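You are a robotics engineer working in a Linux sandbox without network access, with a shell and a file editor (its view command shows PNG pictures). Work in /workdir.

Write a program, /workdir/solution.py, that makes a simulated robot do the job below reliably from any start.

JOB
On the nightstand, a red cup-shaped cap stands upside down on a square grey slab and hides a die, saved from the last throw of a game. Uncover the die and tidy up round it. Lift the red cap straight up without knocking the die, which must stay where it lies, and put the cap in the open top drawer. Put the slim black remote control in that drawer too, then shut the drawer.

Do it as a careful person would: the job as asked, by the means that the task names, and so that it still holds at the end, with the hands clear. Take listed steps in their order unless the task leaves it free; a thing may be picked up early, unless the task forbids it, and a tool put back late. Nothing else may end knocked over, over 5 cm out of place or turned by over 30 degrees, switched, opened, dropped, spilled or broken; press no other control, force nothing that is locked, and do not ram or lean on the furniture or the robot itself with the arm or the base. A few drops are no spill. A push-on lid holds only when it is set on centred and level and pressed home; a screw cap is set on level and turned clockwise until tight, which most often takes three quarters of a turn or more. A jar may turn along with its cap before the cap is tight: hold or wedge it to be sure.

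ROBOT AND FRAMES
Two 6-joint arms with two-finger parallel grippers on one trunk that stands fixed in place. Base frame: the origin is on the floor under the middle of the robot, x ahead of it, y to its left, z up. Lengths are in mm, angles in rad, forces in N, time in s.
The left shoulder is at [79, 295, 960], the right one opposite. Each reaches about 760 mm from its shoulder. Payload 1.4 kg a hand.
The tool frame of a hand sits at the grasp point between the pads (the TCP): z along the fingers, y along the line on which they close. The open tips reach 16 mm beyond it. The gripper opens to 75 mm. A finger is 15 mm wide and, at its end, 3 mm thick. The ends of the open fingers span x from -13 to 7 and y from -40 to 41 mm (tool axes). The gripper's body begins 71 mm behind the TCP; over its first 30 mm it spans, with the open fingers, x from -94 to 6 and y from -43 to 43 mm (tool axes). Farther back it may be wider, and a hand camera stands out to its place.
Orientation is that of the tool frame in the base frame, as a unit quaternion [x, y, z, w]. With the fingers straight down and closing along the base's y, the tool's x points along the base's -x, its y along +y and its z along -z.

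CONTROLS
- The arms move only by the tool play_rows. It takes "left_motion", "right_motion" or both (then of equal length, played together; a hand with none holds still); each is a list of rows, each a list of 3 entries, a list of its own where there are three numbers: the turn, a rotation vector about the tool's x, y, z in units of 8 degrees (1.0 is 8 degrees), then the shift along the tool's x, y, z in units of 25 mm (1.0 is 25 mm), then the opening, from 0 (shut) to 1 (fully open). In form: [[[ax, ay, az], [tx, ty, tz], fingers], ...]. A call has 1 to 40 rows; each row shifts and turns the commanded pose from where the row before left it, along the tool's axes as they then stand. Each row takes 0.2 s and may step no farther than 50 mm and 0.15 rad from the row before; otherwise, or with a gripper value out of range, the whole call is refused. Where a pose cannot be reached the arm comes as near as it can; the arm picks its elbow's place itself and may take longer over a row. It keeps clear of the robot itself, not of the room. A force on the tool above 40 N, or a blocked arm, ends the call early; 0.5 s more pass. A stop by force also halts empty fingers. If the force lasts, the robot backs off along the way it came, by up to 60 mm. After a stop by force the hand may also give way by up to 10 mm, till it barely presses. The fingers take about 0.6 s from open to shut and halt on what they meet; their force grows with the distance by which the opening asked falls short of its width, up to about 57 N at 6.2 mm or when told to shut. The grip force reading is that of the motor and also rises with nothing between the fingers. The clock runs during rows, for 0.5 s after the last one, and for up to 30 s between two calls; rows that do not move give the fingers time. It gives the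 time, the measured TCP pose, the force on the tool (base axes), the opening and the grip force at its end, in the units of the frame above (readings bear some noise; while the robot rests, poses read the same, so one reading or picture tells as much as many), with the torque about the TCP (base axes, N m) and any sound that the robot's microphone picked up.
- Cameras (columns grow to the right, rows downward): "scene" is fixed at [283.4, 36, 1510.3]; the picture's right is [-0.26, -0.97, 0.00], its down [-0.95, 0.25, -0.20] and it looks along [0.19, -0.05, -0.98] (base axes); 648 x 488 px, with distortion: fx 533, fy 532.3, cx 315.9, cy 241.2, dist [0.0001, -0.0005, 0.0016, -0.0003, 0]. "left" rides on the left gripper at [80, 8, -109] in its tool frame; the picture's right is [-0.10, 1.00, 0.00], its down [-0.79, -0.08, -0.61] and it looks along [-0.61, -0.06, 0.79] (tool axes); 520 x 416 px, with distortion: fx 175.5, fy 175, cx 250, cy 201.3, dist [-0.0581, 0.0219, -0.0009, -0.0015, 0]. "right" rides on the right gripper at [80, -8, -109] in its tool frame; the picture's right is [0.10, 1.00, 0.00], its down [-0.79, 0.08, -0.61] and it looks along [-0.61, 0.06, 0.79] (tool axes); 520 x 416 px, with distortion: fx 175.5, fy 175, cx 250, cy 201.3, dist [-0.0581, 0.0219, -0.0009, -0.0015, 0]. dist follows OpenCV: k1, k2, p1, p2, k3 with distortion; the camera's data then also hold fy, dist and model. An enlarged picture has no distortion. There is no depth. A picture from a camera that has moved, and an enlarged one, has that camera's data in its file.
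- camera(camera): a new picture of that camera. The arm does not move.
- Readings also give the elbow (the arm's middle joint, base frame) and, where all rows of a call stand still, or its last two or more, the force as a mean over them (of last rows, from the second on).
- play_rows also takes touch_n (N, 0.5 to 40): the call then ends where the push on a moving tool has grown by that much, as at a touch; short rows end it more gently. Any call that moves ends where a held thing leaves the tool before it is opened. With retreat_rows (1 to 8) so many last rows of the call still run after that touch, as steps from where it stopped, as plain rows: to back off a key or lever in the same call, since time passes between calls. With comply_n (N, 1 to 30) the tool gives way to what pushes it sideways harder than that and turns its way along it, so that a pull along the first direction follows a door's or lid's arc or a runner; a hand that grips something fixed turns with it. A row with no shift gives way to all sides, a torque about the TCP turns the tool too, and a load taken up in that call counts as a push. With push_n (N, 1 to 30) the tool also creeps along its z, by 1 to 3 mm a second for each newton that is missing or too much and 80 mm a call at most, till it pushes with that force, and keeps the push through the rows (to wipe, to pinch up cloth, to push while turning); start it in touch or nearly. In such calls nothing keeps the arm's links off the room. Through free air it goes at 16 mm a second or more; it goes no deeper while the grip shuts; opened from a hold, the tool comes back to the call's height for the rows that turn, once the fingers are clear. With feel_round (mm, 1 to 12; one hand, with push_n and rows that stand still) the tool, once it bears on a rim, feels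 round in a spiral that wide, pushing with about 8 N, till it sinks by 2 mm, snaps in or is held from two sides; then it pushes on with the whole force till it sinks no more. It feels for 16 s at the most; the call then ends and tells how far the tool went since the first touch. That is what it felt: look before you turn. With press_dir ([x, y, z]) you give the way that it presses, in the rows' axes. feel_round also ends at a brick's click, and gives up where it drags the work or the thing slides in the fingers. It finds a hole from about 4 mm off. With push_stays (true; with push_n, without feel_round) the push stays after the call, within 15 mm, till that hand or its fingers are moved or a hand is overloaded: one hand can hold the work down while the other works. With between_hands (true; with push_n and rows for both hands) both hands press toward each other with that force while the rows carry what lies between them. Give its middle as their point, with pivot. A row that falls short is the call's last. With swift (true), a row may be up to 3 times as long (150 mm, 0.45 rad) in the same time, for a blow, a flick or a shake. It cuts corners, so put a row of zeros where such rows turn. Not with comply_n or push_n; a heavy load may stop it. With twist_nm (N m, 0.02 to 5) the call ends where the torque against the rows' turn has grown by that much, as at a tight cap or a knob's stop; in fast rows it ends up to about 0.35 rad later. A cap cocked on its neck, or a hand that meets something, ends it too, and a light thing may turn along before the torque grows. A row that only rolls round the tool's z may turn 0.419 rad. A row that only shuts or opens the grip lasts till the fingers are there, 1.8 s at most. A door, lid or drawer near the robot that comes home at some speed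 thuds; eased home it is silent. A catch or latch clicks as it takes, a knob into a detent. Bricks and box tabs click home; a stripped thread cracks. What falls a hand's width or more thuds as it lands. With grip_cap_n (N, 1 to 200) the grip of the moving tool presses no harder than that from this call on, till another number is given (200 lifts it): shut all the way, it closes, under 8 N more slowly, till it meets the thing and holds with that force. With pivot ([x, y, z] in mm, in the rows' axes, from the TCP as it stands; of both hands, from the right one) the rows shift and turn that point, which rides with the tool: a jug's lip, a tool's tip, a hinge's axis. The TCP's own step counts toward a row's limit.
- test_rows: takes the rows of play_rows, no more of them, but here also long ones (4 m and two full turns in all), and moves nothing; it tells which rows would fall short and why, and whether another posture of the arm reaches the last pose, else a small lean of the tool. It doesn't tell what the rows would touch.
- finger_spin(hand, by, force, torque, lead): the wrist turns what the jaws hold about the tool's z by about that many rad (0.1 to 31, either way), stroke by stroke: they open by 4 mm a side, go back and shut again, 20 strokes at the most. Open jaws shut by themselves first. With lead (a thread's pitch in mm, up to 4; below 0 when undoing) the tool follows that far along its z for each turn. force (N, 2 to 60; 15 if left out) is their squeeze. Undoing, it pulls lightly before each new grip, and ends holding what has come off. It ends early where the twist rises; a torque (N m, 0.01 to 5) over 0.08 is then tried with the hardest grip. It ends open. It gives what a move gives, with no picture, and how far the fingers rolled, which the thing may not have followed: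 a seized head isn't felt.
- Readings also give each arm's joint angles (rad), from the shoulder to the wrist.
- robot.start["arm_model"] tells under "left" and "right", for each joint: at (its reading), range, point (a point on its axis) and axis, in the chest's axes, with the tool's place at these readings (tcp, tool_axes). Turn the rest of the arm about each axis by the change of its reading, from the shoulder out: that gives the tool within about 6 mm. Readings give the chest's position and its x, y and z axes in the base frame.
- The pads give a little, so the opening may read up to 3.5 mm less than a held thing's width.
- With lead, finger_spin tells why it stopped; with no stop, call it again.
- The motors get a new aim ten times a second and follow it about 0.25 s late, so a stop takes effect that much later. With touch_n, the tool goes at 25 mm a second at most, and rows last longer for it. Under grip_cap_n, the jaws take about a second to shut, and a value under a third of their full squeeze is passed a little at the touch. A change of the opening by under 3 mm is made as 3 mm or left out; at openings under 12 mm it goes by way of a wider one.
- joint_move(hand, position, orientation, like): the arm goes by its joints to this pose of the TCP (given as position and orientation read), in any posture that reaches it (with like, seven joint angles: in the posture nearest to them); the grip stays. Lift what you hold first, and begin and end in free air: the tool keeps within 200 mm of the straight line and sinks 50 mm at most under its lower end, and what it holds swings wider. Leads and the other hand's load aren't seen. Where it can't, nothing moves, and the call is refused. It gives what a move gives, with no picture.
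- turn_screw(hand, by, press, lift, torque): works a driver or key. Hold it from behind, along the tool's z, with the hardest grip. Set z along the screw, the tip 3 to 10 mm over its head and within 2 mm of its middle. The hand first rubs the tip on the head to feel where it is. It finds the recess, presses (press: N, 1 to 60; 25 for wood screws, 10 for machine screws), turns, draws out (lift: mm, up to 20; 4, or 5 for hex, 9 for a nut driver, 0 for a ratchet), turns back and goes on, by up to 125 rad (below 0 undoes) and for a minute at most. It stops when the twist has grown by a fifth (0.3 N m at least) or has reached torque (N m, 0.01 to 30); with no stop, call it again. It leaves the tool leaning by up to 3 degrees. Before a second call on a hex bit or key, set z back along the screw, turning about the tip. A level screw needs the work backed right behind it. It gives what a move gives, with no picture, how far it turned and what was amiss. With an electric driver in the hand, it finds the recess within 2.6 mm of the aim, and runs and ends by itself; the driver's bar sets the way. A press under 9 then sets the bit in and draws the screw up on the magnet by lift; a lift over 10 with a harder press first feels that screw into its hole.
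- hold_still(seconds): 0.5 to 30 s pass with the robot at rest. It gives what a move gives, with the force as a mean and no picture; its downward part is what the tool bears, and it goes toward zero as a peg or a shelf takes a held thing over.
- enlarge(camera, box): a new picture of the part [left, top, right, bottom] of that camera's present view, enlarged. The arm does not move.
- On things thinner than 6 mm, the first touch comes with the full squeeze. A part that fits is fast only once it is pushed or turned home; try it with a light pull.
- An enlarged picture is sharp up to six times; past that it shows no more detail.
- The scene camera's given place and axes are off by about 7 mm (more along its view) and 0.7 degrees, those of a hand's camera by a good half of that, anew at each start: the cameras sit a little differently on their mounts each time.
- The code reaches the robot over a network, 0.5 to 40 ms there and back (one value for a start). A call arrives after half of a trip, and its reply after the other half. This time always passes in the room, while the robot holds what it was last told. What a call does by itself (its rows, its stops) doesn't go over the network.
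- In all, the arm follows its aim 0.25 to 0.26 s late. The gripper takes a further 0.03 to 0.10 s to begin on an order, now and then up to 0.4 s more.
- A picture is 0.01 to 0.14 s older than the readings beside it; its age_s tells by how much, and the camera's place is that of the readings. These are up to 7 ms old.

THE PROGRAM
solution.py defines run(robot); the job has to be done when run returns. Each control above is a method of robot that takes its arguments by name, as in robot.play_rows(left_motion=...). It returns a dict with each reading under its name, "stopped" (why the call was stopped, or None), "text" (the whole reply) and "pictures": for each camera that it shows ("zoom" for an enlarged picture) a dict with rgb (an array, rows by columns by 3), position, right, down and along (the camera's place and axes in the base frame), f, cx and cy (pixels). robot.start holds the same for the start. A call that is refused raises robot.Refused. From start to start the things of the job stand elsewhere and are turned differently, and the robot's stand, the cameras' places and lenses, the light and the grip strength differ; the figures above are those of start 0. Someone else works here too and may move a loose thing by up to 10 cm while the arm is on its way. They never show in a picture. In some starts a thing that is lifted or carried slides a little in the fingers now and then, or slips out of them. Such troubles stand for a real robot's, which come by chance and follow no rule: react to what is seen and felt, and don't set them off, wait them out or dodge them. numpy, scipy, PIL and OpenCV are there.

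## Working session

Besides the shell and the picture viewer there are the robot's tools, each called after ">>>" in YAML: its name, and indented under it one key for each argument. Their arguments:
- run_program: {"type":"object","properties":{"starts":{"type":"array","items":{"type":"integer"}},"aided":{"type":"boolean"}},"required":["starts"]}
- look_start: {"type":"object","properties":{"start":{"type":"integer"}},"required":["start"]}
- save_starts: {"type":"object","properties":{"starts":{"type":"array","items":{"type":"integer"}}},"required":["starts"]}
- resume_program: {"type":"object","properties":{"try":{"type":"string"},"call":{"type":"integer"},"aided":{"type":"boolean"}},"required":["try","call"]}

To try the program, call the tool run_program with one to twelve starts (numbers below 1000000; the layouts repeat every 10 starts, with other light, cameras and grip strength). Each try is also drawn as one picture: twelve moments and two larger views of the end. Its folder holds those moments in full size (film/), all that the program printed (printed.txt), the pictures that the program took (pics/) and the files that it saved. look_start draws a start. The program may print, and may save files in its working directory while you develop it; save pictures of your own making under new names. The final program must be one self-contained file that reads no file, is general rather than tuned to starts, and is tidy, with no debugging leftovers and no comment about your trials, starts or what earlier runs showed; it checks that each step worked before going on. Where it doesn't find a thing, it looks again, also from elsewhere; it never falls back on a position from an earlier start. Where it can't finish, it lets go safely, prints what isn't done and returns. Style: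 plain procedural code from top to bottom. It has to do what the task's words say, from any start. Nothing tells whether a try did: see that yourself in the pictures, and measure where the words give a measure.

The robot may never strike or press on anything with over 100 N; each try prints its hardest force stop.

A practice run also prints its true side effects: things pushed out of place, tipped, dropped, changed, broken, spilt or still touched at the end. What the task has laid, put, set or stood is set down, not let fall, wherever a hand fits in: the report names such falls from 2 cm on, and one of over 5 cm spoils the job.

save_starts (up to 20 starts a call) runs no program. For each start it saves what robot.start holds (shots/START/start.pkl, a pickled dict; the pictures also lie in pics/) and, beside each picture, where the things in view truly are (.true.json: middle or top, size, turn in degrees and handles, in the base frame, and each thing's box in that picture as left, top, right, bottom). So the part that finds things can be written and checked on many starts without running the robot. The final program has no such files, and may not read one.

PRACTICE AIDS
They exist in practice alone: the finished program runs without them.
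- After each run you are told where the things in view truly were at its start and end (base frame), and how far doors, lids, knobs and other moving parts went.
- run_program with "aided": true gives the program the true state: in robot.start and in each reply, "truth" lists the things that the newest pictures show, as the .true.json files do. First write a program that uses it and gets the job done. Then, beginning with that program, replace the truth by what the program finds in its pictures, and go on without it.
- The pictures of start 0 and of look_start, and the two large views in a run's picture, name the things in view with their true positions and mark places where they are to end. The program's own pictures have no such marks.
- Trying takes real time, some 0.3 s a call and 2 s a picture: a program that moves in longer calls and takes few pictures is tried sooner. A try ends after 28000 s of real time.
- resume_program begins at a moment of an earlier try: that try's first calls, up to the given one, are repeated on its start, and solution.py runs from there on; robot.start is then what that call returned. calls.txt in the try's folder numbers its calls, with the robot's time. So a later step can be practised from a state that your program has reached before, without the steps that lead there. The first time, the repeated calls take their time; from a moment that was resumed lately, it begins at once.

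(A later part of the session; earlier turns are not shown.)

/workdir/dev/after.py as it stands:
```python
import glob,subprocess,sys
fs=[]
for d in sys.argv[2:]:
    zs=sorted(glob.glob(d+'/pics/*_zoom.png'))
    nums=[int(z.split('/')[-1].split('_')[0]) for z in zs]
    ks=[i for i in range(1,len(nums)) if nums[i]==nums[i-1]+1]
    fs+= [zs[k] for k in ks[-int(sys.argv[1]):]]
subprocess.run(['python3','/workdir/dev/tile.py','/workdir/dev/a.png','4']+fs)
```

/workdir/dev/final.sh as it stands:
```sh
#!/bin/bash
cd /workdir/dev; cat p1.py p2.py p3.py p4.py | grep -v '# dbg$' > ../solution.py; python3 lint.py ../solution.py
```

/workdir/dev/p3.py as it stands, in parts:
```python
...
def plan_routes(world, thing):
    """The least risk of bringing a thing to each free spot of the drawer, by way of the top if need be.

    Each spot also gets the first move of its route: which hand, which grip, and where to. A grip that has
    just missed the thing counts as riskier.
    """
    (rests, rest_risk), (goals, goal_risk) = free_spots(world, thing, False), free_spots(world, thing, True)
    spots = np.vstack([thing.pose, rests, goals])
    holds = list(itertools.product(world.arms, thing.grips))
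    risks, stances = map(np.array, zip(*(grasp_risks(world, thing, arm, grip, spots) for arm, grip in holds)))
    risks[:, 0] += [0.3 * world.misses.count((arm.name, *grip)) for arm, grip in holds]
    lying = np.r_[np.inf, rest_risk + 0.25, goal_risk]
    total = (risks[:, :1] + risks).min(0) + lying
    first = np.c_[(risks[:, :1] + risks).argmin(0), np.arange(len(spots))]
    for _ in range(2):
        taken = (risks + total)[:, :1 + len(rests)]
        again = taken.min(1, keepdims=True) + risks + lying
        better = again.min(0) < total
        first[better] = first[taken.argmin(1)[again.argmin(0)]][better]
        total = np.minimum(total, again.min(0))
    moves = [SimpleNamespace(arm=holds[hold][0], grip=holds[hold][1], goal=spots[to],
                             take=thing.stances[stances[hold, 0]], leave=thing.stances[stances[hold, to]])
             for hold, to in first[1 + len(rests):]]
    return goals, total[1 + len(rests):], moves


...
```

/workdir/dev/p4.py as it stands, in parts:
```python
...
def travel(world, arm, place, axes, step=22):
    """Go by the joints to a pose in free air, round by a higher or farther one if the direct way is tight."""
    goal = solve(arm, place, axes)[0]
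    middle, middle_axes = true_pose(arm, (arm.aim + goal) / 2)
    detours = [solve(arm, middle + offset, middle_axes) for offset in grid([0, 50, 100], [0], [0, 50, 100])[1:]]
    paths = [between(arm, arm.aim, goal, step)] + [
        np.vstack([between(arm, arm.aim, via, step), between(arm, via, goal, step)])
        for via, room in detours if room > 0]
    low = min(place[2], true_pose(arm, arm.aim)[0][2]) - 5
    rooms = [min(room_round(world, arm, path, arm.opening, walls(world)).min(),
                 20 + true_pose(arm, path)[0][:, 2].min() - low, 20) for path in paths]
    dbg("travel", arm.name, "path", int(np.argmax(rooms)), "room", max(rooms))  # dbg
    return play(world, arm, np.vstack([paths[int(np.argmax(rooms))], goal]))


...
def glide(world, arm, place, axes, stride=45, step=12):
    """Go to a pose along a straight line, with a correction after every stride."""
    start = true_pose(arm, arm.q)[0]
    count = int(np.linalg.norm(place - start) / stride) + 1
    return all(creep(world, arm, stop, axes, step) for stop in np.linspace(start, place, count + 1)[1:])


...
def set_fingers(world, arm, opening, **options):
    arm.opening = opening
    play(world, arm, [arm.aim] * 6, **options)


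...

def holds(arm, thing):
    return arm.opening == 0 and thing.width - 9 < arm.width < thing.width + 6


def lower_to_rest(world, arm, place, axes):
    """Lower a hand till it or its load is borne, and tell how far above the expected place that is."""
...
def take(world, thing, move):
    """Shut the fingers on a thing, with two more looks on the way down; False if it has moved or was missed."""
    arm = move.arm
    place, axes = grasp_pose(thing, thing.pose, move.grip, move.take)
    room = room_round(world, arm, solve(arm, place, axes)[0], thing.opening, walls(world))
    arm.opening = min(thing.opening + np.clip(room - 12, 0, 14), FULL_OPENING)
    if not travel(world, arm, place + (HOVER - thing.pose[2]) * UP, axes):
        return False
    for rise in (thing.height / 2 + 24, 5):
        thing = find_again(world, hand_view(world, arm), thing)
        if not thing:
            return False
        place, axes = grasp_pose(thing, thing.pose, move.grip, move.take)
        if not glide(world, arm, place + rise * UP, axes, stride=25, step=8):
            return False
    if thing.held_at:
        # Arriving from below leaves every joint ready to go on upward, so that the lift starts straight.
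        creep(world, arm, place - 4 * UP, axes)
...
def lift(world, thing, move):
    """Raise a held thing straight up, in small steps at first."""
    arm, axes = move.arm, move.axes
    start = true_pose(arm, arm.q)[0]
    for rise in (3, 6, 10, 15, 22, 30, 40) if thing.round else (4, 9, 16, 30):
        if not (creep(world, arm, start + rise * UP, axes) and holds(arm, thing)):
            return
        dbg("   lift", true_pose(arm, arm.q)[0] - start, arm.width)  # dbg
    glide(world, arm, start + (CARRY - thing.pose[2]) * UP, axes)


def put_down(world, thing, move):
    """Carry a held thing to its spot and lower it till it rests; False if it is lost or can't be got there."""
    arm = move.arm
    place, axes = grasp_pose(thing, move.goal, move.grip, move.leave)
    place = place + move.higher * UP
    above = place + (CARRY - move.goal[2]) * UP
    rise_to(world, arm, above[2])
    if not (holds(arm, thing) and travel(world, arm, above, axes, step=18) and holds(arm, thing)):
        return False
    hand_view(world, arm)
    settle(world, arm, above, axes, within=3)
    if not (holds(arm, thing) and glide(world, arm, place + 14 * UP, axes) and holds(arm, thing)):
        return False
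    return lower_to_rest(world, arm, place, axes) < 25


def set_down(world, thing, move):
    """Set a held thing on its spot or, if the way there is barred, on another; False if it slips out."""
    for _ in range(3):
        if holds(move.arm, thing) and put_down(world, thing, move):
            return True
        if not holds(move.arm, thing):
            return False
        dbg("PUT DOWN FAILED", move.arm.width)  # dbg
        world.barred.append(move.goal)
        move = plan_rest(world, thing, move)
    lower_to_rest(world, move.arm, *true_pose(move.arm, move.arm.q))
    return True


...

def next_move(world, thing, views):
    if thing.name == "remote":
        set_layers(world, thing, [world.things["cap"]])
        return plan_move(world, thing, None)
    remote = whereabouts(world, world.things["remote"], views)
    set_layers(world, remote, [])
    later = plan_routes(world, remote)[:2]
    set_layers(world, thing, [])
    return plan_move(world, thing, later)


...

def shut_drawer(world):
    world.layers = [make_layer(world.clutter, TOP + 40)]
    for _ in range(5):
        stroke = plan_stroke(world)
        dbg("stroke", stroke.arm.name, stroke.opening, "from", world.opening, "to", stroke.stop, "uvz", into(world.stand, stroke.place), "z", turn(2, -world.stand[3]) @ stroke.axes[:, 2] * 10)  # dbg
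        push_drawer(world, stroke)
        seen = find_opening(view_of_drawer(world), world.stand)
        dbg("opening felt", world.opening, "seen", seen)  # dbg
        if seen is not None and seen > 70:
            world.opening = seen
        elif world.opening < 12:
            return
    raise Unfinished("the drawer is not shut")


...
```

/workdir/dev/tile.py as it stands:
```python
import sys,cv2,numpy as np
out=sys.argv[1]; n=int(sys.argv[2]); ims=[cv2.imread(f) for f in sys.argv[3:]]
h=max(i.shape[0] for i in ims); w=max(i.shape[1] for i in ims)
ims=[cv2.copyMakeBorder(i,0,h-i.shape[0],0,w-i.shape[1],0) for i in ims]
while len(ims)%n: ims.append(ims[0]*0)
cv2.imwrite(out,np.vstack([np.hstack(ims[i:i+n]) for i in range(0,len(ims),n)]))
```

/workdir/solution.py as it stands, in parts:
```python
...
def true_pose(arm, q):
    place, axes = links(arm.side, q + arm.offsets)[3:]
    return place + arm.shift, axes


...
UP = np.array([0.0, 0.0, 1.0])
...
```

```bash
cd /workdir && python3 - <<'EOF'
def sub(p, *pairs):
    s=open(p).read()
    for old,new in pairs:
        assert s.count(old)==1,(p,old,s.count(old)); s=s.replace(old,new)
    open(p,'w').write(s)
sub('dev/p4.py',
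('''def holds(arm, thing):
    return arm.opening == 0 and thing.width - 9 < arm.width < thing.width + 6
''','''def holds(arm):
    """Whether anything is between the fingers, though it may have slid or rolled there."""
    return arm.opening == 0 and arm.width > 6
'''),
('''place[2]
    return holds(arm, thing)
''','''place[2]
    return thing.width - 9 < arm.width < thing.width + 6
'''),
('axes) and holds(arm, thing)):\n            return\n','axes) and holds(arm)):\n            return\n'),
('if not (holds(arm, thing) and travel(world, arm, above, axes, step=18) and holds(arm, thing)):','if not (holds(arm) and travel(world, arm, above, axes, step=18) and holds(arm)):'),
('if not (holds(arm, thing) and glide(world, arm, place + 14 * UP, axes) and holds(arm, thing)):','if not (holds(arm) and glide(world, arm, place + 14 * UP, axes) and holds(arm)):'),
('''    for _ in range(3):
        if holds(move.arm, thing) and put_down(world, thing, move):
            return True
        if not holds(move.arm, thing):
            return False
''','''    arm = move.arm
    for _ in range(3):
        if holds(arm) and put_down(world, thing, move):
            return True
        set_fingers(world, arm, 0.0)
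        if not holds(arm):
            return False
'''),
('    lower_to_rest(world, move.arm, *true_pose(move.arm, move.arm.q))\n','    lower_to_rest(world, arm, *true_pose(arm, arm.q))\n'),
('''def next_move(world, thing, views):
''','''def next_move(world, thing, views):
    """Plan a thing's next move among what stands about now; the cap's plan looks ahead to the remote's."""
'''),
('''def shut_drawer(world):
''','''def shut_drawer(world):
    """Push in strokes, till the drawer is felt at its stop and is no longer seen open."""
'''),
)
EOF
dev/final.sh; grep -n "holds" solution.py; mkdir -p dev/v15; cp dev/p[1-4].py solution.py dev/v15/; md5sum solution.py
```

```text
undefined set() lines 1209
547:    holds = list(itertools.product(world.arms, thing.grips))
548:    risks, stances = map(np.array, zip(*(grasp_risks(world, thing, arm, grip, spots) for arm, grip in holds)))
549:    risks[:, 0] += [0.3 * world.misses.count((arm.name, *grip)) for arm, grip in holds]
559:    moves = [SimpleNamespace(arm=holds[hold][0], grip=holds[hold][1], goal=spots[to],
579:    """A spot on the top where a hand can leave what it holds; failing that, the spot that it came from."""
983:def holds(arm):
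1040:        if not (creep(world, arm, start + rise * UP, axes) and holds(arm)):
1052:    if not (holds(arm) and travel(world, arm, above, axes, step=18) and holds(arm)):
1056:    if not (holds(arm) and glide(world, arm, place + 14 * UP, axes) and holds(arm)):
1065:        if holds(arm) and put_down(world, thing, move):
1068:        if not holds(arm):
2d3f86f8ce540d5f79abf49c099fb520  solution.py
```

```bash
cd /workdir && python3 - <<'EOF'
p='dev/p3.py'; s=open(p).read()
s=s.replace('    holds = list(itertools','    ways = list(itertools').replace('for arm, grip in holds','for arm, grip in ways')
s=s.replace('arm=holds[hold][0], grip=holds[hold][1]','arm=ways[way][0], grip=ways[way][1]').replace('stances[hold, 0]','stances[way, 0]').replace('stances[hold, to]','stances[way, to]').replace('for hold, to in first','for way, to in first')
open(p,'w').write(s)
EOF
dev/final.sh; sed -n 539,563p solution.py; cp dev/p[1-4].py solution.py dev/v15/; md5sum solution.py
```

```text
undefined set() lines 1209
def plan_routes(world, thing):
    """The least risk of bringing a thing to each free spot of the drawer, by way of the top if need be.

    Each spot also gets the first move of its route: which hand, which grip, and where to. A grip that has
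    just missed the thing counts as riskier.
    """
    (rests, rest_risk), (goals, goal_risk) = free_spots(world, thing, False), free_spots(world, thing, True)
    spots = np.vstack([thing.pose, rests, goals])
    ways = list(itertools.product(world.arms, thing.grips))
    risks, stances = map(np.array, zip(*(grasp_risks(world, thing, arm, grip, spots) for arm, grip in ways)))
    risks[:, 0] += [0.3 * world.misses.count((arm.name, *grip)) for arm, grip in ways]
    lying = np.r_[np.inf, rest_risk + 0.25, goal_risk]
    total = (risks[:, :1] + risks).min(0) + lying
    first = np.c_[(risks[:, :1] + risks).argmin(0), np.arange(len(spots))]
    for _ in range(2):
        taken = (risks + total)[:, :1 + len(rests)]
        again = taken.min(1, keepdims=True) + risks + lying
        better = again.min(0) < total
        first[better] = first[taken.argmin(1)[again.argmin(0)]][better]
        total = np.minimum(total, again.min(0))
    moves = [SimpleNamespace(arm=ways[way][0], grip=ways[way][1], goal=spots[to],
                             take=thing.stances[stances[way, 0]], leave=thing.stances[stances[way, to]])
             for way, to in first[1 + len(rests):]]
    return goals, total[1 + len(rests):], moves

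f803dd1e88119d6b6d8d2c1838a421ab  solution.py
```

>>> run_program:
  starts: [100,101,102,103,104,105,106,107,108,109]

```text
start 100: the program ran to its end; ended at 421 s after 219 calls; force stops 0; side effects: none; picture: runs/029_start100/film.png
truly, at the start (base frame, mm): lid middle [610.0, 140.0, 644.0], turned 90.0 degrees; top nightstand drawer compartment top [404.0, -37.0, 437.0], turned -90.0 degrees; television remote middle [657.0, 23.0, 607.0], turned 97.0 degrees; top nightstand drawer middle [405.0, -37.0, 469.0], slid to 270.0 (shut 0.0, open 330.0); plaster model base middle [610.0, 140.0, 609.0], turned 90.0 degrees; remote power button middle [627.0, 19.0, 616.0], slid to -0.0 (shut 0.0, open 2.0); remote source button middle [650.0, 22.0, 616.0], slid to -0.0 (shut 0.0, open 2.0); remote louder button middle [673.0, 25.0, 616.0], slid to -0.0 (shut 0.0, open 2.0); remote quieter button middle [696.0, 28.0, 616.0], slid to -0.0 (shut 0.0, open 2.0); handheld console power button middle [651.0, -51.0, 620.0], slid to -0.0 (shut 0.0, open 2.0); quarter middle [427.0, 118.0, 438.0], turned -65.0 degrees; quarter middle [385.0, 118.0, 438.0], turned -154.0 degrees; oat bar middle [324.0, -130.0, 445.0], turned -91.0 degrees; oat bar middle [406.0, -134.0, 445.0], turned -84.0 degrees; handheld console middle [671.0, -126.0, 611.0], turned 92.0 degrees; quarter middle [341.0, 119.0, 438.0], turned -15.0 degrees
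truly, at the end (base frame, mm): lid middle [667.0, -17.0, 463.0], turned 50.0 degrees; television remote middle [590.0, 26.0, 445.0], turned -23.0 degrees; top nightstand drawer middle [675.0, -37.0, 469.0], slid to 0.0 (shut 0.0, open 330.0); die middle [610.0, 140.0, 626.0], turned 90.0 degrees
truly, parts that move: top nightstand drawer slides from 0 (shut) to 330 (open) mm: 270 at the start, -0 to 270 on the way, 0 at the end; remote power button slides from 0 (shut) to 2 (open) mm: -0 at the start, -0 to -0 on the way, -0 at the end; remote source button slides from 0 (shut) to 2 (open) mm: -0 at the start, -0 to -0 on the way, -0 at the end; remote louder button slides from 0 (shut) to 2 (open) mm: -0 at the start, -0 to -0 on the way, -0 at the end; remote quieter button slides from 0 (shut) to 2 (open) mm: -0 at the start, -0 to -0 on the way, -0 at the end; handheld console power button slides from 0 (shut) to 2 (open) mm: -0 at the start, -0 to -0 on the way, -0 at the end; handheld console right thumb stick turns from 0 (shut) to 20 (open) degrees: -0 at the start, -0 to -0 on the way, -0 at the end; handheld console left thumb stick turns from 0 (shut) to 20 (open) degrees: -0 at the start, -0 to -0 on the way, -0 at the end

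start 101: the program ran to its end; ended at 394 s after 209 calls; force stops 0; side effects: none; picture: runs/029_start101/film.png
truly, at the start (base frame, mm): lid middle [544.0, 177.0, 644.0], turned 135.0 degrees; top nightstand drawer compartment top [524.0, -94.0, 437.0], turned -45.0 degrees; television remote middle [677.0, 203.0, 607.0], turned -154.0 degrees; top nightstand drawer middle [524.0, -93.0, 469.0], slid to 270.0 (shut 0.0, open 330.0); nickel middle [398.0, -116.0, 438.0], turned 35.0 degrees; dime middle [367.0, -87.0, 438.0], turned 3.0 degrees; nickel middle [427.0, -87.0, 438.0], turned -102.0 degrees; quarter middle [340.0, -59.0, 438.0], turned -28.0 degrees; dime middle [401.0, -58.0, 438.0], turned -9.0 degrees; quarter middle [370.0, -28.0, 438.0], turned 30.0 degrees; nickel middle [459.0, -58.0, 438.0], turned -11.0 degrees; dime middle [427.0, -27.0, 438.0], turned -110.0 degrees; oat bar middle [533.0, -217.0, 445.0], turned -46.0 degrees; quarter middle [400.0, 2.0, 438.0], turned -109.0 degrees; nickel middle [487.0, -28.0, 438.0], turned 28.0 degrees; dime middle [459.0, 2.0, 438.0], turned -114.0 degrees
truly, at the end (base frame, mm): television remote middle [678.0, 115.0, 445.0], turned -97.0 degrees; top nightstand drawer middle [715.0, 97.0, 469.0], slid to 0.0 (shut 0.0, open 330.0); die middle [544.0, 177.0, 626.0], turned 135.0 degrees; plaster model base middle [544.0, 177.0, 609.0], turned 135.0 degrees
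truly, parts that move: top nightstand drawer slides from 0 (shut) to 330 (open) mm: 270 at the start, 0 to 270 on the way, 0 at the end; remote louder button slides from 0 (shut) to 2 (open) mm: -0 at the start, -0 to -0 on the way, -0 at the end; remote source button slides from 0 (shut) to 2 (open) mm: -0 at the start, -0 to -0 on the way, -0 at the end; remote quieter button slides from 0 (shut) to 2 (open) mm: -0 at the start, -0 to -0 on the way, -0 at the end; remote power button slides from 0 (shut) to 2 (open) mm: -0 at the start, -0 to -0 on the way, -0 at the end; handheld console power button slides from 0 (shut) to 2 (open) mm: -0 at the start, -0 to -0 on the way, -0 at the end; handheld console right thumb stick turns from 0 (shut) to 20 (open) degrees: -0 at the start, -0 to -0 on the way, -0 at the end; handheld console left thumb stick turns from 0 (shut) to 20 (open) degrees: -0 at the start, -0 to -0 on the way, -0 at the end

start 102: the program ran to its end; ended at 384 s after 207 calls; force stops 0; side effects: none; picture: runs/029_start102/film.png
truly, at the start (base frame, mm): lid middle [660.0, 140.0, 644.0], turned 90.0 degrees; top nightstand drawer compartment top [454.0, -37.0, 437.0], turned -90.0 degrees; television remote middle [697.0, 57.0, 607.0], turned -84.0 degrees; top nightstand drawer middle [455.0, -37.0, 469.0], slid to 270.0 (shut 0.0, open 330.0); plaster model base middle [660.0, 140.0, 609.0], turned 90.0 degrees; remote quieter button middle [658.0, 53.0, 616.0], slid to -0.0 (shut 0.0, open 2.0); remote louder button middle [681.0, 55.0, 616.0], slid to -0.0 (shut 0.0, open 2.0); remote source button middle [704.0, 58.0, 616.0], slid to -0.0 (shut 0.0, open 2.0); quarter middle [435.0, 118.0, 438.0],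 turned -154.0 degrees; quarter middle [391.0, 119.0, 438.0], turned -15.0 degrees; oat bar middle [374.0, -130.0, 445.0], turned -91.0 degrees; quarter middle [477.0, 118.0, 438.0], turned -65.0 degrees; quarter middle [349.0, 118.0, 438.0], turned -73.0 degrees; remote power button middle [727.0, 60.0, 616.0], slid to -0.0 (shut 0.0, open 2.0); oat bar middle [456.0, -134.0, 445.0], turned -84.0 degrees; dime middle [433.0, 79.0, 438.0], turned -155.0 degrees
truly, at the end (base frame, mm): lid middle [719.0, -13.0, 463.0], turned 50.0 degrees; television remote middle [662.0, 35.0, 446.0], turned 164.0 degrees; top nightstand drawer middle [725.0, -37.0, 469.0], slid to 0.0 (shut 0.0, open 330.0); die middle [660.0, 140.0, 626.0], turned 90.0 degrees
truly, parts that move: top nightstand drawer slides from 0 (shut) to 330 (open) mm: 270 at the start, -0 to 270 on the way, 0 at the end; remote quieter button slides from 0 (shut) to 2 (open) mm: -0 at the start, -0 to -0 on the way, -0 at the end; remote louder button slides from 0 (shut) to 2 (open) mm: -0 at the start, -0 to -0 on the way, -0 at the end; remote source button slides from 0 (shut) to 2 (open) mm: -0 at the start, -0 to -0 on the way, -0 at the end; remote power button slides from 0 (shut) to 2 (open) mm: -0 at the start, -0 to -0 on the way, -0 at the end; handheld console power button slides from 0 (shut) to 2 (open) mm: -0 at the start, -0 to -0 on the way, -0 at the end; handheld console left thumb stick turns from 0 (shut) to 20 (open) degrees: -0 at the start, -0 to -0 on the way, -0 at the end; handheld console right thumb stick turns from 0 (shut) to 20 (open) degrees: -0 at the start, -0 to -0 on the way, -0 at the end

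start 103: the program ran to its end; ended at 419 s after 213 calls; force stops 0; side effects: none; picture: runs/029_start103/film.png
truly, at the start (base frame, mm): lid middle [610.0, 140.0, 644.0], turned 90.0 degrees; top nightstand drawer compartment top [404.0, -37.0, 437.0], turned -90.0 degrees; television remote middle [682.0, 37.0, 607.0], turned 93.0 degrees; top nightstand drawer middle [405.0, -37.0, 469.0], slid to 270.0 (shut 0.0, open 330.0); plaster model base middle [610.0, 140.0, 609.0], turned 90.0 degrees; quarter middle [341.0, 119.0, 438.0], turned -15.0 degrees; quarter middle [385.0, 118.0, 438.0], turned -154.0 degrees; quarter middle [299.0, 118.0, 438.0], turned -73.0 degrees; quarter middle [427.0, 118.0, 438.0], turned -65.0 degrees; remote power button middle [652.0, 36.0, 616.0], slid to -0.0 (shut 0.0, open 2.0); dime middle [383.0, 79.0, 438.0], turned -155.0 degrees; dime middle [343.0, 76.0, 438.0], turned -54.0 degrees; dime middle [298.0, 79.0, 438.0], turned -42.0 degrees; dime middle [426.0, 77.0, 438.0], turned -159.0 degrees; nickel middle [341.0, 37.0, 438.0], turned -147.0 degrees; nickel middle [383.0, 34.0, 438.0], turned -56.0 degrees
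truly, at the end (base frame, mm): lid middle [674.0, -19.0, 463.0], turned 60.0 degrees; television remote middle [607.0, 38.0, 446.0], turned -21.0 degrees; top nightstand drawer middle [675.0, -37.0, 469.0], slid to -0.0 (shut 0.0, open 330.0); die middle [610.0, 140.0, 626.0], turned 90.0 degrees
truly, parts that move: top nightstand drawer slides from 0 (shut) to 330 (open) mm: 270 at the start, -0 to 270 on the way, -0 at the end; remote power button slides from 0 (shut) to 2 (open) mm: -0 at the start, -0 to -0 on the way, -0 at the end; remote source button slides from 0 (shut) to 2 (open) mm: -0 at the start, -0 to -0 on the way, -0 at the end; handheld console power button slides from 0 (shut) to 2 (open) mm: -0 at the start, -0 to -0 on the way, -0 at the end; handheld console right thumb stick turns from 0 (shut) to 20 (open) degrees: -0 at the start, -0 to -0 on the way, -0 at the end; remote louder button slides from 0 (shut) to 2 (open) mm: -0 at the start, -0 to -0 on the way, -0 at the end; remote quieter button slides from 0 (shut) to 2 (open) mm: -0 at the start, -0 to -0 on the way, -0 at the end; handheld console left thumb stick turns from 0 (shut) to 20 (open) degrees: -0 at the start, -0 to -0 on the way, -0 at the end

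start 104: the program ran to its end; ended at 406 s after 215 calls; force stops 0; side effects: none; picture: runs/029_start104/film.png
truly, at the start (base frame, mm): lid middle [610.0, 140.0, 644.0], turned 90.0 degrees; top nightstand drawer compartment top [404.0, -37.0, 437.0], turned -90.0 degrees; television remote middle [638.0, 38.0, 607.0], turned -70.0 degrees; top nightstand drawer middle [405.0, -37.0, 469.0], slid to 270.0 (shut 0.0, open 330.0); plaster model base middle [610.0, 140.0, 609.0], turned 90.0 degrees; remote quieter button middle [601.0, 24.0, 616.0], slid to -0.0 (shut 0.0, open 2.0); remote louder button middle [623.0, 32.0, 616.0], slid to -0.0 (shut 0.0, open 2.0); remote source button middle [645.0, 40.0, 616.0], slid to -0.0 (shut 0.0, open 2.0); remote power button middle [666.0, 48.0, 616.0], slid to -0.0 (shut 0.0, open 2.0); quarter middle [385.0, 118.0, 438.0], turned -154.0 degrees; quarter middle [341.0, 119.0, 438.0], turned -15.0 degrees; quarter middle [427.0, 118.0, 438.0], turned -65.0 degrees; dime middle [383.0, 79.0, 438.0], turned -155.0 degrees; quarter middle [299.0, 118.0, 438.0], turned -73.0 degrees; dime middle [426.0, 77.0, 438.0], turned -159.0 degrees; dime middle [343.0, 76.0, 438.0], turned -54.0 degrees
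truly, at the end (base frame, mm): lid middle [670.0, -20.0, 463.0], turned 49.0 degrees; television remote middle [599.0, 57.0, 445.0], turned -4.0 degrees; top nightstand drawer middle [675.0, -37.0, 469.0], slid to 0.0 (shut 0.0, open 330.0); die middle [610.0, 140.0, 626.0], turned 90.0 degrees
truly, parts that move: top nightstand drawer slides from 0 (shut) to 330 (open) mm: 270 at the start, 0 to 270 on the way, 0 at the end; remote quieter button slides from 0 (shut) to 2 (open) mm: -0 at the start, -0 to -0 on the way, -0 at the end; remote louder button slides from 0 (shut) to 2 (open) mm: -0 at the start, -0 to -0 on the way, -0 at the end; remote source button slides from 0 (shut) to 2 (open) mm: -0 at the start, -0 to -0 on the way, -0 at the end; remote power button slides from 0 (shut) to 2 (open) mm: -0 at the start, -0 to -0 on the way, -0 at the end; handheld console power button slides from 0 (shut) to 2 (open) mm: -0 at the start, -0 to -0 on the way, -0 at the end; handheld console right thumb stick turns from 0 (shut) to 20 (open) degrees: -0 at the start, -0 to -0 on the way, -0 at the end; handheld console left thumb stick turns from 0 (shut) to 20 (open) degrees: -0 at the start, -0 to -0 on the way, -0 at the end

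start 105: the program ran to its end; ended at 327 s after 186 calls; force stops 0; side effects: none; picture: runs/029_start105/film.png
truly, at the start (base frame, mm): lid middle [360.0, 110.0, 644.0], turned 180.0 degrees; top nightstand drawer compartment top [537.0, -96.0, 437.0], turned 0.0 degrees; television remote middle [452.0, 269.0, 607.0], turned 17.0 degrees; top nightstand drawer middle [537.0, -96.0, 469.0], slid to 270.0 (shut 0.0, open 330.0); plaster model base middle [360.0, 110.0, 609.0], turned 180.0 degrees; remote quieter button middle [464.0, 232.0, 616.0], slid to -0.0 (shut 0.0, open 2.0); remote louder button middle [457.0, 254.0, 616.0], slid to -0.0 (shut 0.0, open 2.0); remote source button middle [450.0, 275.0, 616.0], slid to -0.0 (shut 0.0, open 2.0); remote power button middle [443.0, 297.0, 616.0], slid to -0.0 (shut 0.0, open 2.0); handheld console right thumb stick middle [550.0, 189.0, 623.0], turned to -0.0 degrees (shut 0.0, open 20.0); handheld console power button middle [551.0, 151.0, 620.0], slid to -0.0 (shut 0.0, open 2.0); handheld console middle [626.0, 171.0, 611.0], turned -178.0 degrees; quarter middle [382.0, -116.0, 438.0], turned -64.0 degrees; quarter middle [381.0, -159.0, 438.0], turned 75.0 degrees; dime middle [421.0, -117.0, 438.0], turned -65.0 degrees; dime middle [424.0, -157.0, 438.0], turned 36.0 degrees
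truly, at the end (base frame, mm): lid middle [526.0, 105.0, 463.0], turned 81.0 degrees; television remote middle [472.0, 185.0, 446.0], turned 89.0 degrees; top nightstand drawer middle [537.0, 174.0, 469.0], slid to 0.0 (shut 0.0, open 330.0); die middle [360.0, 110.0, 626.0], turned 180.0 degrees; plaster model base middle [360.0, 110.0, 609.0], turned 180.0 degrees; handheld console right thumb stick middle [550.0, 189.0, 623.0], turned to -0.0 degrees (shut 0.0, open 20.0); handheld console power button middle [551.0, 151.0, 620.0], slid to -0.0 (shut 0.0, open 2.0)
truly, parts that move: top nightstand drawer slides from 0 (shut) to 330 (open) mm: 270 at the start, 0 to 270 on the way, 0 at the end; remote quieter button slides from 0 (shut) to 2 (open) mm: -0 at the start, -0 to -0 on the way, -0 at the end; remote louder button slides from 0 (shut) to 2 (open) mm: -0 at the start, -0 to -0 on the way, -0 at the end; remote source button slides from 0 (shut) to 2 (open) mm: -0 at the start, -0 to -0 on the way, -0 at the end; remote power button slides from 0 (shut) to 2 (open) mm: -0 at the start, -0 to -0 on the way, -0 at the end; handheld console right thumb stick turns from 0 (shut) to 20 (open) degrees: -0 at the start, -0 to -0 on the way, -0 at the end; handheld console power button slides from 0 (shut) to 2 (open) mm: -0 at the start, -0 to -0 on the way, -0 at the end; handheld console left thumb stick turns from 0 (shut) to 20 (open) degrees: -0 at the start, -0 to -0 on the way, -0 at the end

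start 106: the program ran to its end; ended at 265 s after 139 calls; force stops 0; side effects: none; picture: runs/029_start106/film.png
truly, at the start (base frame, mm): lid middle [474.0, 177.0, 644.0], turned 135.0 degrees; top nightstand drawer compartment top [453.0, -94.0, 437.0], turned -45.0 degrees; television remote middle [575.0, 213.0, 607.0], turned -145.0 degrees; top nightstand drawer middle [453.0, -93.0, 469.0], slid to 270.0 (shut 0.0, open 330.0); plaster model base middle [474.0, 177.0, 609.0], turned 135.0 degrees; remote quieter button middle [552.0, 245.0, 616.0], slid to -0.0 (shut 0.0, open 2.0); remote louder button middle [566.0, 226.0, 616.0], slid to -0.0 (shut 0.0, open 2.0); remote source button middle [579.0, 207.0, 616.0], slid to -0.0 (shut 0.0, open 2.0); remote power button middle [592.0, 188.0, 616.0], slid to -0.0 (shut 0.0, open 2.0); handheld console power button middle [638.0, 71.0, 620.0], slid to -0.0 (shut 0.0, open 2.0); handheld console right thumb stick middle [664.0, 99.0, 623.0], turned to -0.0 degrees (shut 0.0, open 20.0); handheld console middle [705.0, 31.0, 611.0], turned 137.0 degrees; nickel middle [328.0, -116.0, 438.0], turned 35.0 degrees; nickel middle [357.0, -87.0, 438.0], turned -102.0 degrees; oat bar middle [462.0, -217.0, 445.0], turned -46.0 degrees; nickel middle [388.0, -58.0, 438.0], turned -11.0 degrees
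truly, at the end (base frame, mm): lid middle [571.0, 62.0, 463.0], turned 71.0 degrees; television remote middle [579.0, 177.0, 446.0], turned -136.0 degrees; top nightstand drawer middle [644.0, 97.0, 469.0], slid to -0.0 (shut 0.0, open 330.0); die middle [474.0, 177.0, 626.0], turned 135.0 degrees; plaster model base middle [474.0, 177.0, 609.0], turned 135.0 degrees
truly, parts that move: top nightstand drawer slides from 0 (shut) to 330 (open) mm: 270 at the start, -0 to 270 on the way, -0 at the end; remote quieter button slides from 0 (shut) to 2 (open) mm: -0 at the start, -0 to -0 on the way, -0 at the end; remote louder button slides from 0 (shut) to 2 (open) mm: -0 at the start, -0 to -0 on the way, -0 at the end; remote source button slides from 0 (shut) to 2 (open) mm: -0 at the start, -0 to -0 on the way, -0 at the end; remote power button slides from 0 (shut) to 2 (open) mm: -0 at the start, -0 to -0 on the way, -0 at the end; handheld console power button slides from 0 (shut) to 2 (open) mm: -0 at the start, -0 to -0 on the way, -0 at the end; handheld console right thumb stick turns from 0 (shut) to 20 (open) degrees: -0 at the start, -0 to -0 on the way, -0 at the end; handheld console left thumb stick turns from 0 (shut) to 20 (open) degrees: -0 at the start, -0 to -0 on the way, -0 at the end

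start 107: the program ran to its end; ended at 337 s after 174 calls; force stops 0; side effects: none; picture: runs/029_start107/film.png
truly, at the start (base frame, mm): lid middle [610.0, 140.0, 644.0], turned 90.0 degrees; top nightstand drawer compartment top [404.0, -37.0, 437.0], turned -90.0 degrees; television remote middle [633.0, 5.0, 607.0], turned 132.0 degrees; top nightstand drawer middle [405.0, -37.0, 469.0], slid to 270.0 (shut 0.0, open 330.0); handheld console middle [671.0, -126.0, 611.0], turned 92.0 degrees; remote power button middle [611.0, -15.0, 616.0], slid to -0.0 (shut 0.0, open 2.0); handheld console power button middle [651.0, -51.0, 620.0], slid to -0.0 (shut 0.0, open 2.0); remote source button middle [628.0, 0.0, 616.0], slid to -0.0 (shut 0.0, open 2.0); handheld console right thumb stick middle [689.0, -50.0, 623.0], turned to -0.0 degrees (shut 0.0, open 20.0); oat bar middle [406.0, -134.0, 445.0], turned -84.0 degrees; plaster model base middle [610.0, 140.0, 609.0], turned 90.0 degrees; remote louder button middle [645.0, 16.0, 616.0], slid to -0.0 (shut 0.0, open 2.0); oat bar middle [482.0, -127.0, 445.0], turned -87.0 degrees; oat bar middle [324.0, -130.0, 445.0], turned -91.0 degrees; remote quieter button middle [662.0, 31.0, 616.0], slid to -0.0 (shut 0.0, open 2.0); nickel middle [424.0, 36.0, 438.0], turned -17.0 degrees
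truly, at the end (base frame, mm): lid middle [675.0, -26.0, 463.0], turned 50.0 degrees; television remote middle [596.0, 35.0, 445.0], turned 179.0 degrees; top nightstand drawer middle [675.0, -37.0, 469.0], slid to 0.0 (shut 0.0, open 330.0); die middle [610.0, 140.0, 626.0], turned 90.0 degrees
truly, parts that move: top nightstand drawer slides from 0 (shut) to 330 (open) mm: 270 at the start, -0 to 270 on the way, 0 at the end; remote power button slides from 0 (shut) to 2 (open) mm: -0 at the start, -0 to -0 on the way, -0 at the end; handheld console power button slides from 0 (shut) to 2 (open) mm: -0 at the start, -0 to -0 on the way, -0 at the end; remote source button slides from 0 (shut) to 2 (open) mm: -0 at the start, -0 to -0 on the way, -0 at the end; handheld console right thumb stick turns from 0 (shut) to 20 (open) degrees: -0 at the start, -0 to -0 on the way, -0 at the end; remote louder button slides from 0 (shut) to 2 (open) mm: -0 at the start, -0 to -0 on the way, -0 at the end; remote quieter button slides from 0 (shut) to 2 (open) mm: -0 at the start, -0 to -0 on the way, -0 at the end; handheld console left thumb stick turns from 0 (shut) to 20 (open) degrees: -0 at the start, -0 to -0 on the way, -0 at the end

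start 108: the program ran to its end; ended at 373 s after 208 calls; force stops 0; side effects: none; picture: runs/029_start108/film.png
truly, at the start (base frame, mm): lid middle [360.0, 110.0, 644.0], turned 180.0 degrees; top nightstand drawer compartment top [537.0, -96.0, 437.0], turned 0.0 degrees; television remote middle [473.0, 229.0, 607.0], turned 5.0 degrees; top nightstand drawer middle [537.0, -96.0, 469.0], slid to 270.0 (shut 0.0, open 330.0); plaster model base middle [360.0, 110.0, 609.0], turned 180.0 degrees; remote quieter button middle [476.0, 190.0, 616.0], slid to -0.0 (shut 0.0, open 2.0); remote louder button middle [474.0, 213.0, 616.0], slid to -0.0 (shut 0.0, open 2.0); remote source button middle [473.0, 236.0, 616.0], slid to -0.0 (shut 0.0, open 2.0); remote power button middle [471.0, 259.0, 616.0], slid to -0.0 (shut 0.0, open 2.0); handheld console right thumb stick middle [550.0, 189.0, 623.0], turned to -0.0 degrees (shut 0.0, open 20.0); handheld console power button middle [551.0, 151.0, 620.0], slid to -0.0 (shut 0.0, open 2.0); handheld console middle [626.0, 171.0, 611.0], turned -178.0 degrees; handheld console left thumb stick middle [702.0, 194.0, 623.0], turned to -0.0 degrees (shut 0.0, open 20.0); quarter middle [382.0, -202.0, 438.0], turned 17.0 degrees; quarter middle [381.0, -159.0, 438.0], turned 75.0 degrees; dime middle [421.0, -202.0, 438.0], turned 48.0 degrees
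truly, at the end (base frame, mm): lid middle [508.0, 109.0, 463.0], turned 80.0 degrees; television remote middle [470.0, 186.0, 446.0], turned 90.0 degrees; top nightstand drawer middle [537.0, 174.0, 469.0], slid to -0.0 (shut 0.0, open 330.0); die middle [360.0, 110.0, 626.0], turned 180.0 degrees; plaster model base middle [360.0, 110.0, 609.0], turned 180.0 degrees; handheld console right thumb stick middle [550.0, 189.0, 623.0], turned to -0.0 degrees (shut 0.0, open 20.0); handheld console power button middle [551.0, 151.0, 620.0], slid to -0.0 (shut 0.0, open 2.0)
truly, parts that move: top nightstand drawer slides from 0 (shut) to 330 (open) mm: 270 at the start, -0 to 270 on the way, -0 at the end; remote quieter button slides from 0 (shut) to 2 (open) mm: -0 at the start, -0 to -0 on the way, -0 at the end; remote louder button slides from 0 (shut) to 2 (open) mm: -0 at the start, -0 to -0 on the way, -0 at the end; remote source button slides from 0 (shut) to 2 (open) mm: -0 at the start, -0 to -0 on the way, -0 at the end; remote power button slides from 0 (shut) to 2 (open) mm: -0 at the start, -0 to -0 on the way, -0 at the end; handheld console right thumb stick turns from 0 (shut) to 20 (open) degrees: -0 at the start, -0 to -0 on the way, -0 at the end; handheld console power button slides from 0 (shut) to 2 (open) mm: -0 at the start, -0 to -0 on the way, -0 at the end; handheld console left thumb stick turns from 0 (shut) to 20 (open) degrees: -0 at the start, -0 to -0 on the way, -0 at the end
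The remote slipped out of the fingers.

start 109: the program ran to its end; ended at 407 s after 230 calls; force stops 0; side effects: none; picture: runs/029_start109/film.png
truly, at the start (base frame, mm): lid middle [410.0, 60.0, 644.0], turned 180.0 degrees; top nightstand drawer compartment top [587.0, -146.0, 437.0], turned 0.0 degrees; television remote middle [507.0, 223.0, 607.0], turned -73.0 degrees; top nightstand drawer middle [587.0, -146.0, 469.0], slid to 270.0 (shut 0.0, open 330.0); plaster model base middle [410.0, 60.0, 609.0], turned 180.0 degrees; remote quieter button middle [470.0, 211.0, 616.0], slid to -0.0 (shut 0.0, open 2.0); remote louder button middle [492.0, 218.0, 616.0], slid to -0.0 (shut 0.0, open 2.0); remote source button middle [514.0, 225.0, 616.0], slid to -0.0 (shut 0.0, open 2.0); remote power button middle [536.0, 232.0, 616.0], slid to -0.0 (shut 0.0, open 2.0); handheld console right thumb stick middle [600.0, 139.0, 623.0], turned to -0.0 degrees (shut 0.0, open 20.0); handheld console power button middle [601.0, 101.0, 620.0], slid to -0.0 (shut 0.0, open 2.0); handheld console middle [676.0, 121.0, 611.0], turned -178.0 degrees; handheld console left thumb stick middle [752.0, 144.0, 623.0], turned to -0.0 degrees (shut 0.0, open 20.0); quarter middle [431.0, -209.0, 438.0], turned 75.0 degrees; quarter middle [432.0, -166.0, 438.0], turned -64.0 degrees; dime middle [474.0, -207.0, 438.0], turned 36.0 degrees
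truly, at the end (base frame, mm): lid middle [578.0, 106.0, 463.0], turned 143.0 degrees; television remote middle [482.0, 111.0, 446.0], turned -30.0 degrees; top nightstand drawer middle [587.0, 124.0, 469.0], slid to 0.0 (shut 0.0, open 330.0); die middle [410.0, 60.0, 626.0], turned 180.0 degrees; plaster model base middle [410.0, 60.0, 609.0], turned 180.0 degrees
truly, parts that move: top nightstand drawer slides from 0 (shut) to 330 (open) mm: 270 at the start, 0 to 270 on the way, 0 at the end; remote quieter button slides from 0 (shut) to 2 (open) mm: -0 at the start, -0 to -0 on the way, -0 at the end; remote louder button slides from 0 (shut) to 2 (open) mm: -0 at the start, -0 to -0 on the way, -0 at the end; remote source button slides from 0 (shut) to 2 (open) mm: -0 at the start, -0 to -0 on the way, -0 at the end; remote power button slides from 0 (shut) to 2 (open) mm: -0 at the start, -0 to -0 on the way, -0 at the end; handheld console right thumb stick turns from 0 (shut) to 20 (open) degrees: -0 at the start, -0 to -0 on the way, -0 at the end; handheld console power button slides from 0 (shut) to 2 (open) mm: -0 at the start, -0 to -0 on the way, -0 at the end; handheld console left thumb stick turns from 0 (shut) to 20 (open) degrees: -0 at the start, -0 to -0 on the way, -0 at the end
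The remote slipped out of the fingers.
The remote slipped out of the fingers.
```

```bash
cd /workdir && md5sum solution.py runs/029_start101/solution.py; sed -i "s/a.png','4'/a.png','5'/" dev/after.py; python3 dev/after.py 1 runs/029_start10?; python3 - <<'EOF'
import cv2
a=cv2.imread('/workdir/dev/a.png'); cv2.imwrite('/workdir/dev/a.png',cv2.resize(a,None,fx=0.6,fy=0.6,interpolation=cv2.INTER_AREA))
EOF
awk '{print $4}' runs/029_start101/calls.txt | uniq -c | awk '{printf "%s*%s ", $1, $2}'
```

```text
f803dd1e88119d6b6d8d2c1838a421ab  solution.py
f803dd1e88119d6b6d8d2c1838a421ab  runs/029_start101/solution.py
1*play_rows 1*joint_move 1*play_rows 1*joint_move 1*camera 2*enlarge 1*play_rows 1*enlarge 1*camera 1*play_rows 1*joint_move 1*play_rows 1*enlarge 1*camera 1*play_rows 1*joint_move 2*enlarge 1*play_rows 1*camera 2*play_rows 1*camera 17*play_rows 1*camera 21*play_rows 1*joint_move 4*enlarge 2*play_rows 1*camera 3*play_rows 1*camera 6*play_rows 1*joint_move 2*enlarge 2*play_rows 1*camera 3*play_rows 1*camera 6*play_rows 1*joint_move 2*enlarge 2*play_rows 1*camera 3*play_rows 1*camera 14*play_rows 1*camera 14*play_rows 1*joint_move 2*enlarge 1*play_rows 1*camera 3*play_rows 1*camera 15*play_rows 1*camera 21*play_rows 1*joint_move 2*enlarge 22*play_rows 1*joint_move 1*enlarge 
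```

View /workdir/dev/a.png

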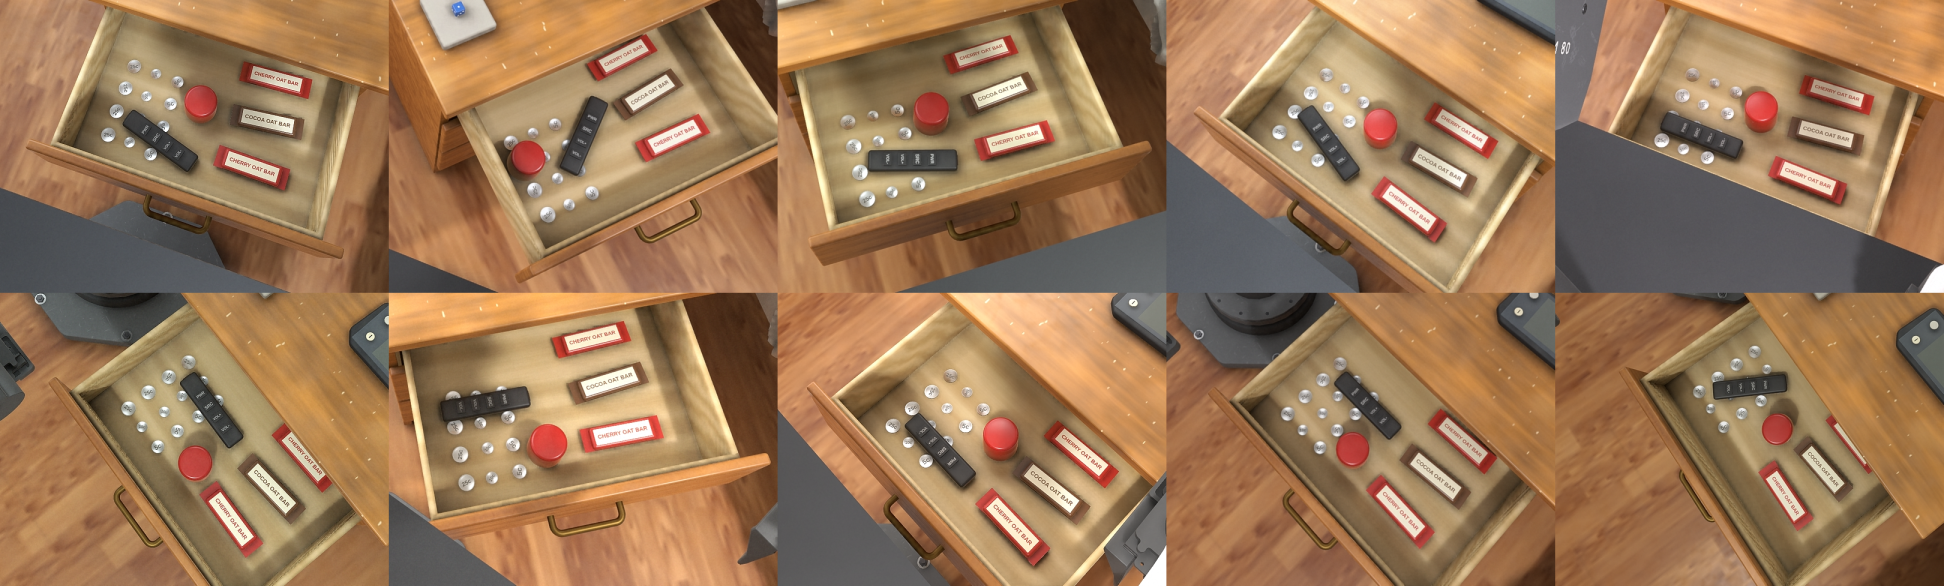

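View /workdir/runs/029_start101/film.png

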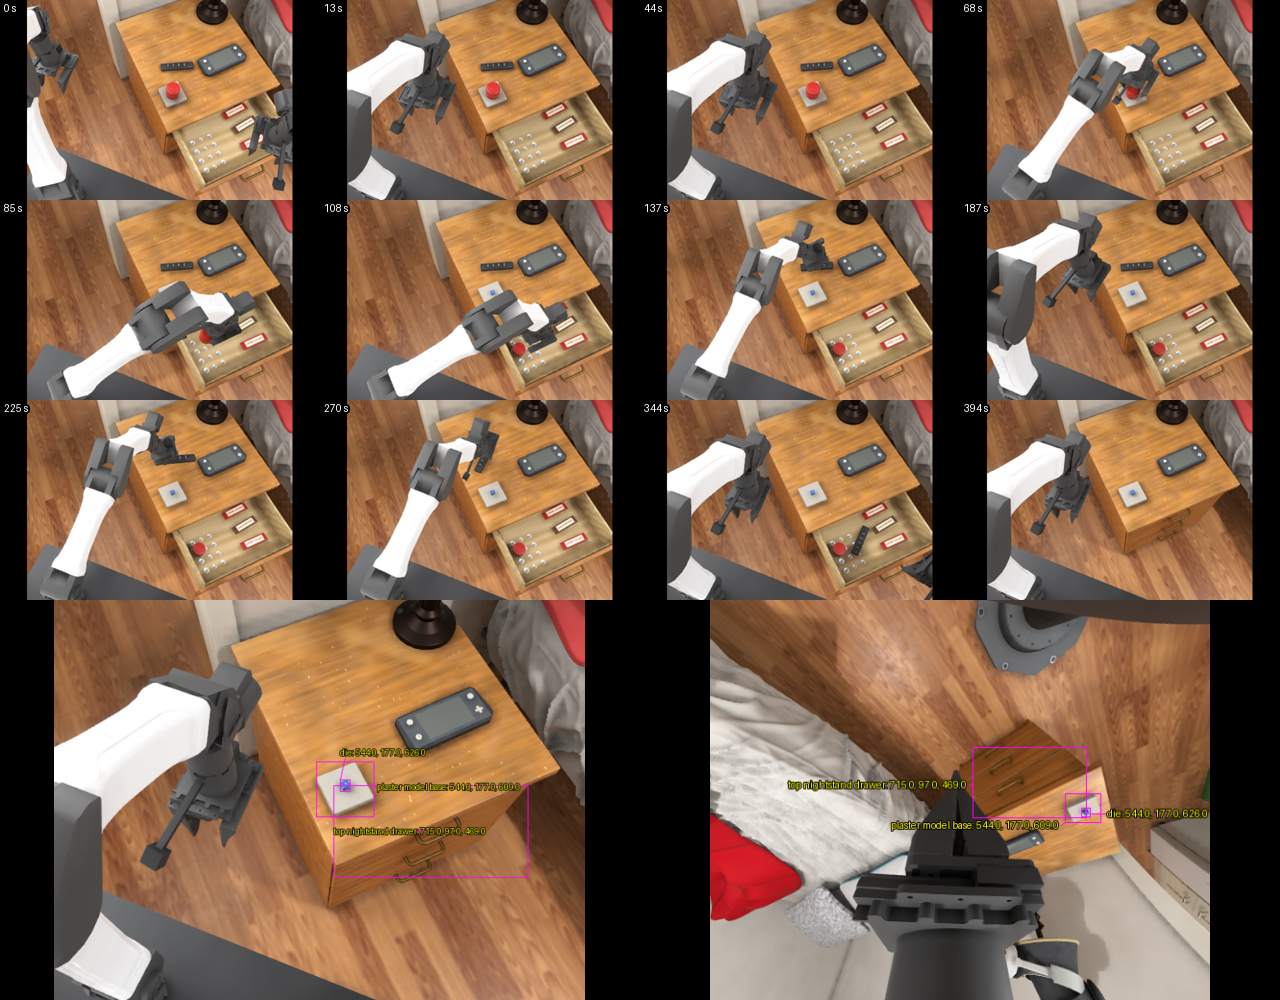

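```bash
cd /workdir && md5sum solution.py dev/v15/solution.py && wc -l solution.py && python3 -m py_compile solution.py && echo compiled && grep -n "open(\|np.load\|pickle\|imread\|imwrite\|truth" solution.py; ls; ls -d */ | head -50
```

```text
f803dd1e88119d6b6d8d2c1838a421ab  solution.py
f803dd1e88119d6b6d8d2c1838a421ab  dev/v15/solution.py
1209 solution.py
compiled
__pycache__
dev
pics
runs
shots
solution.py
start0
__pycache__/
dev/
pics/
runs/
shots/
start0/
```

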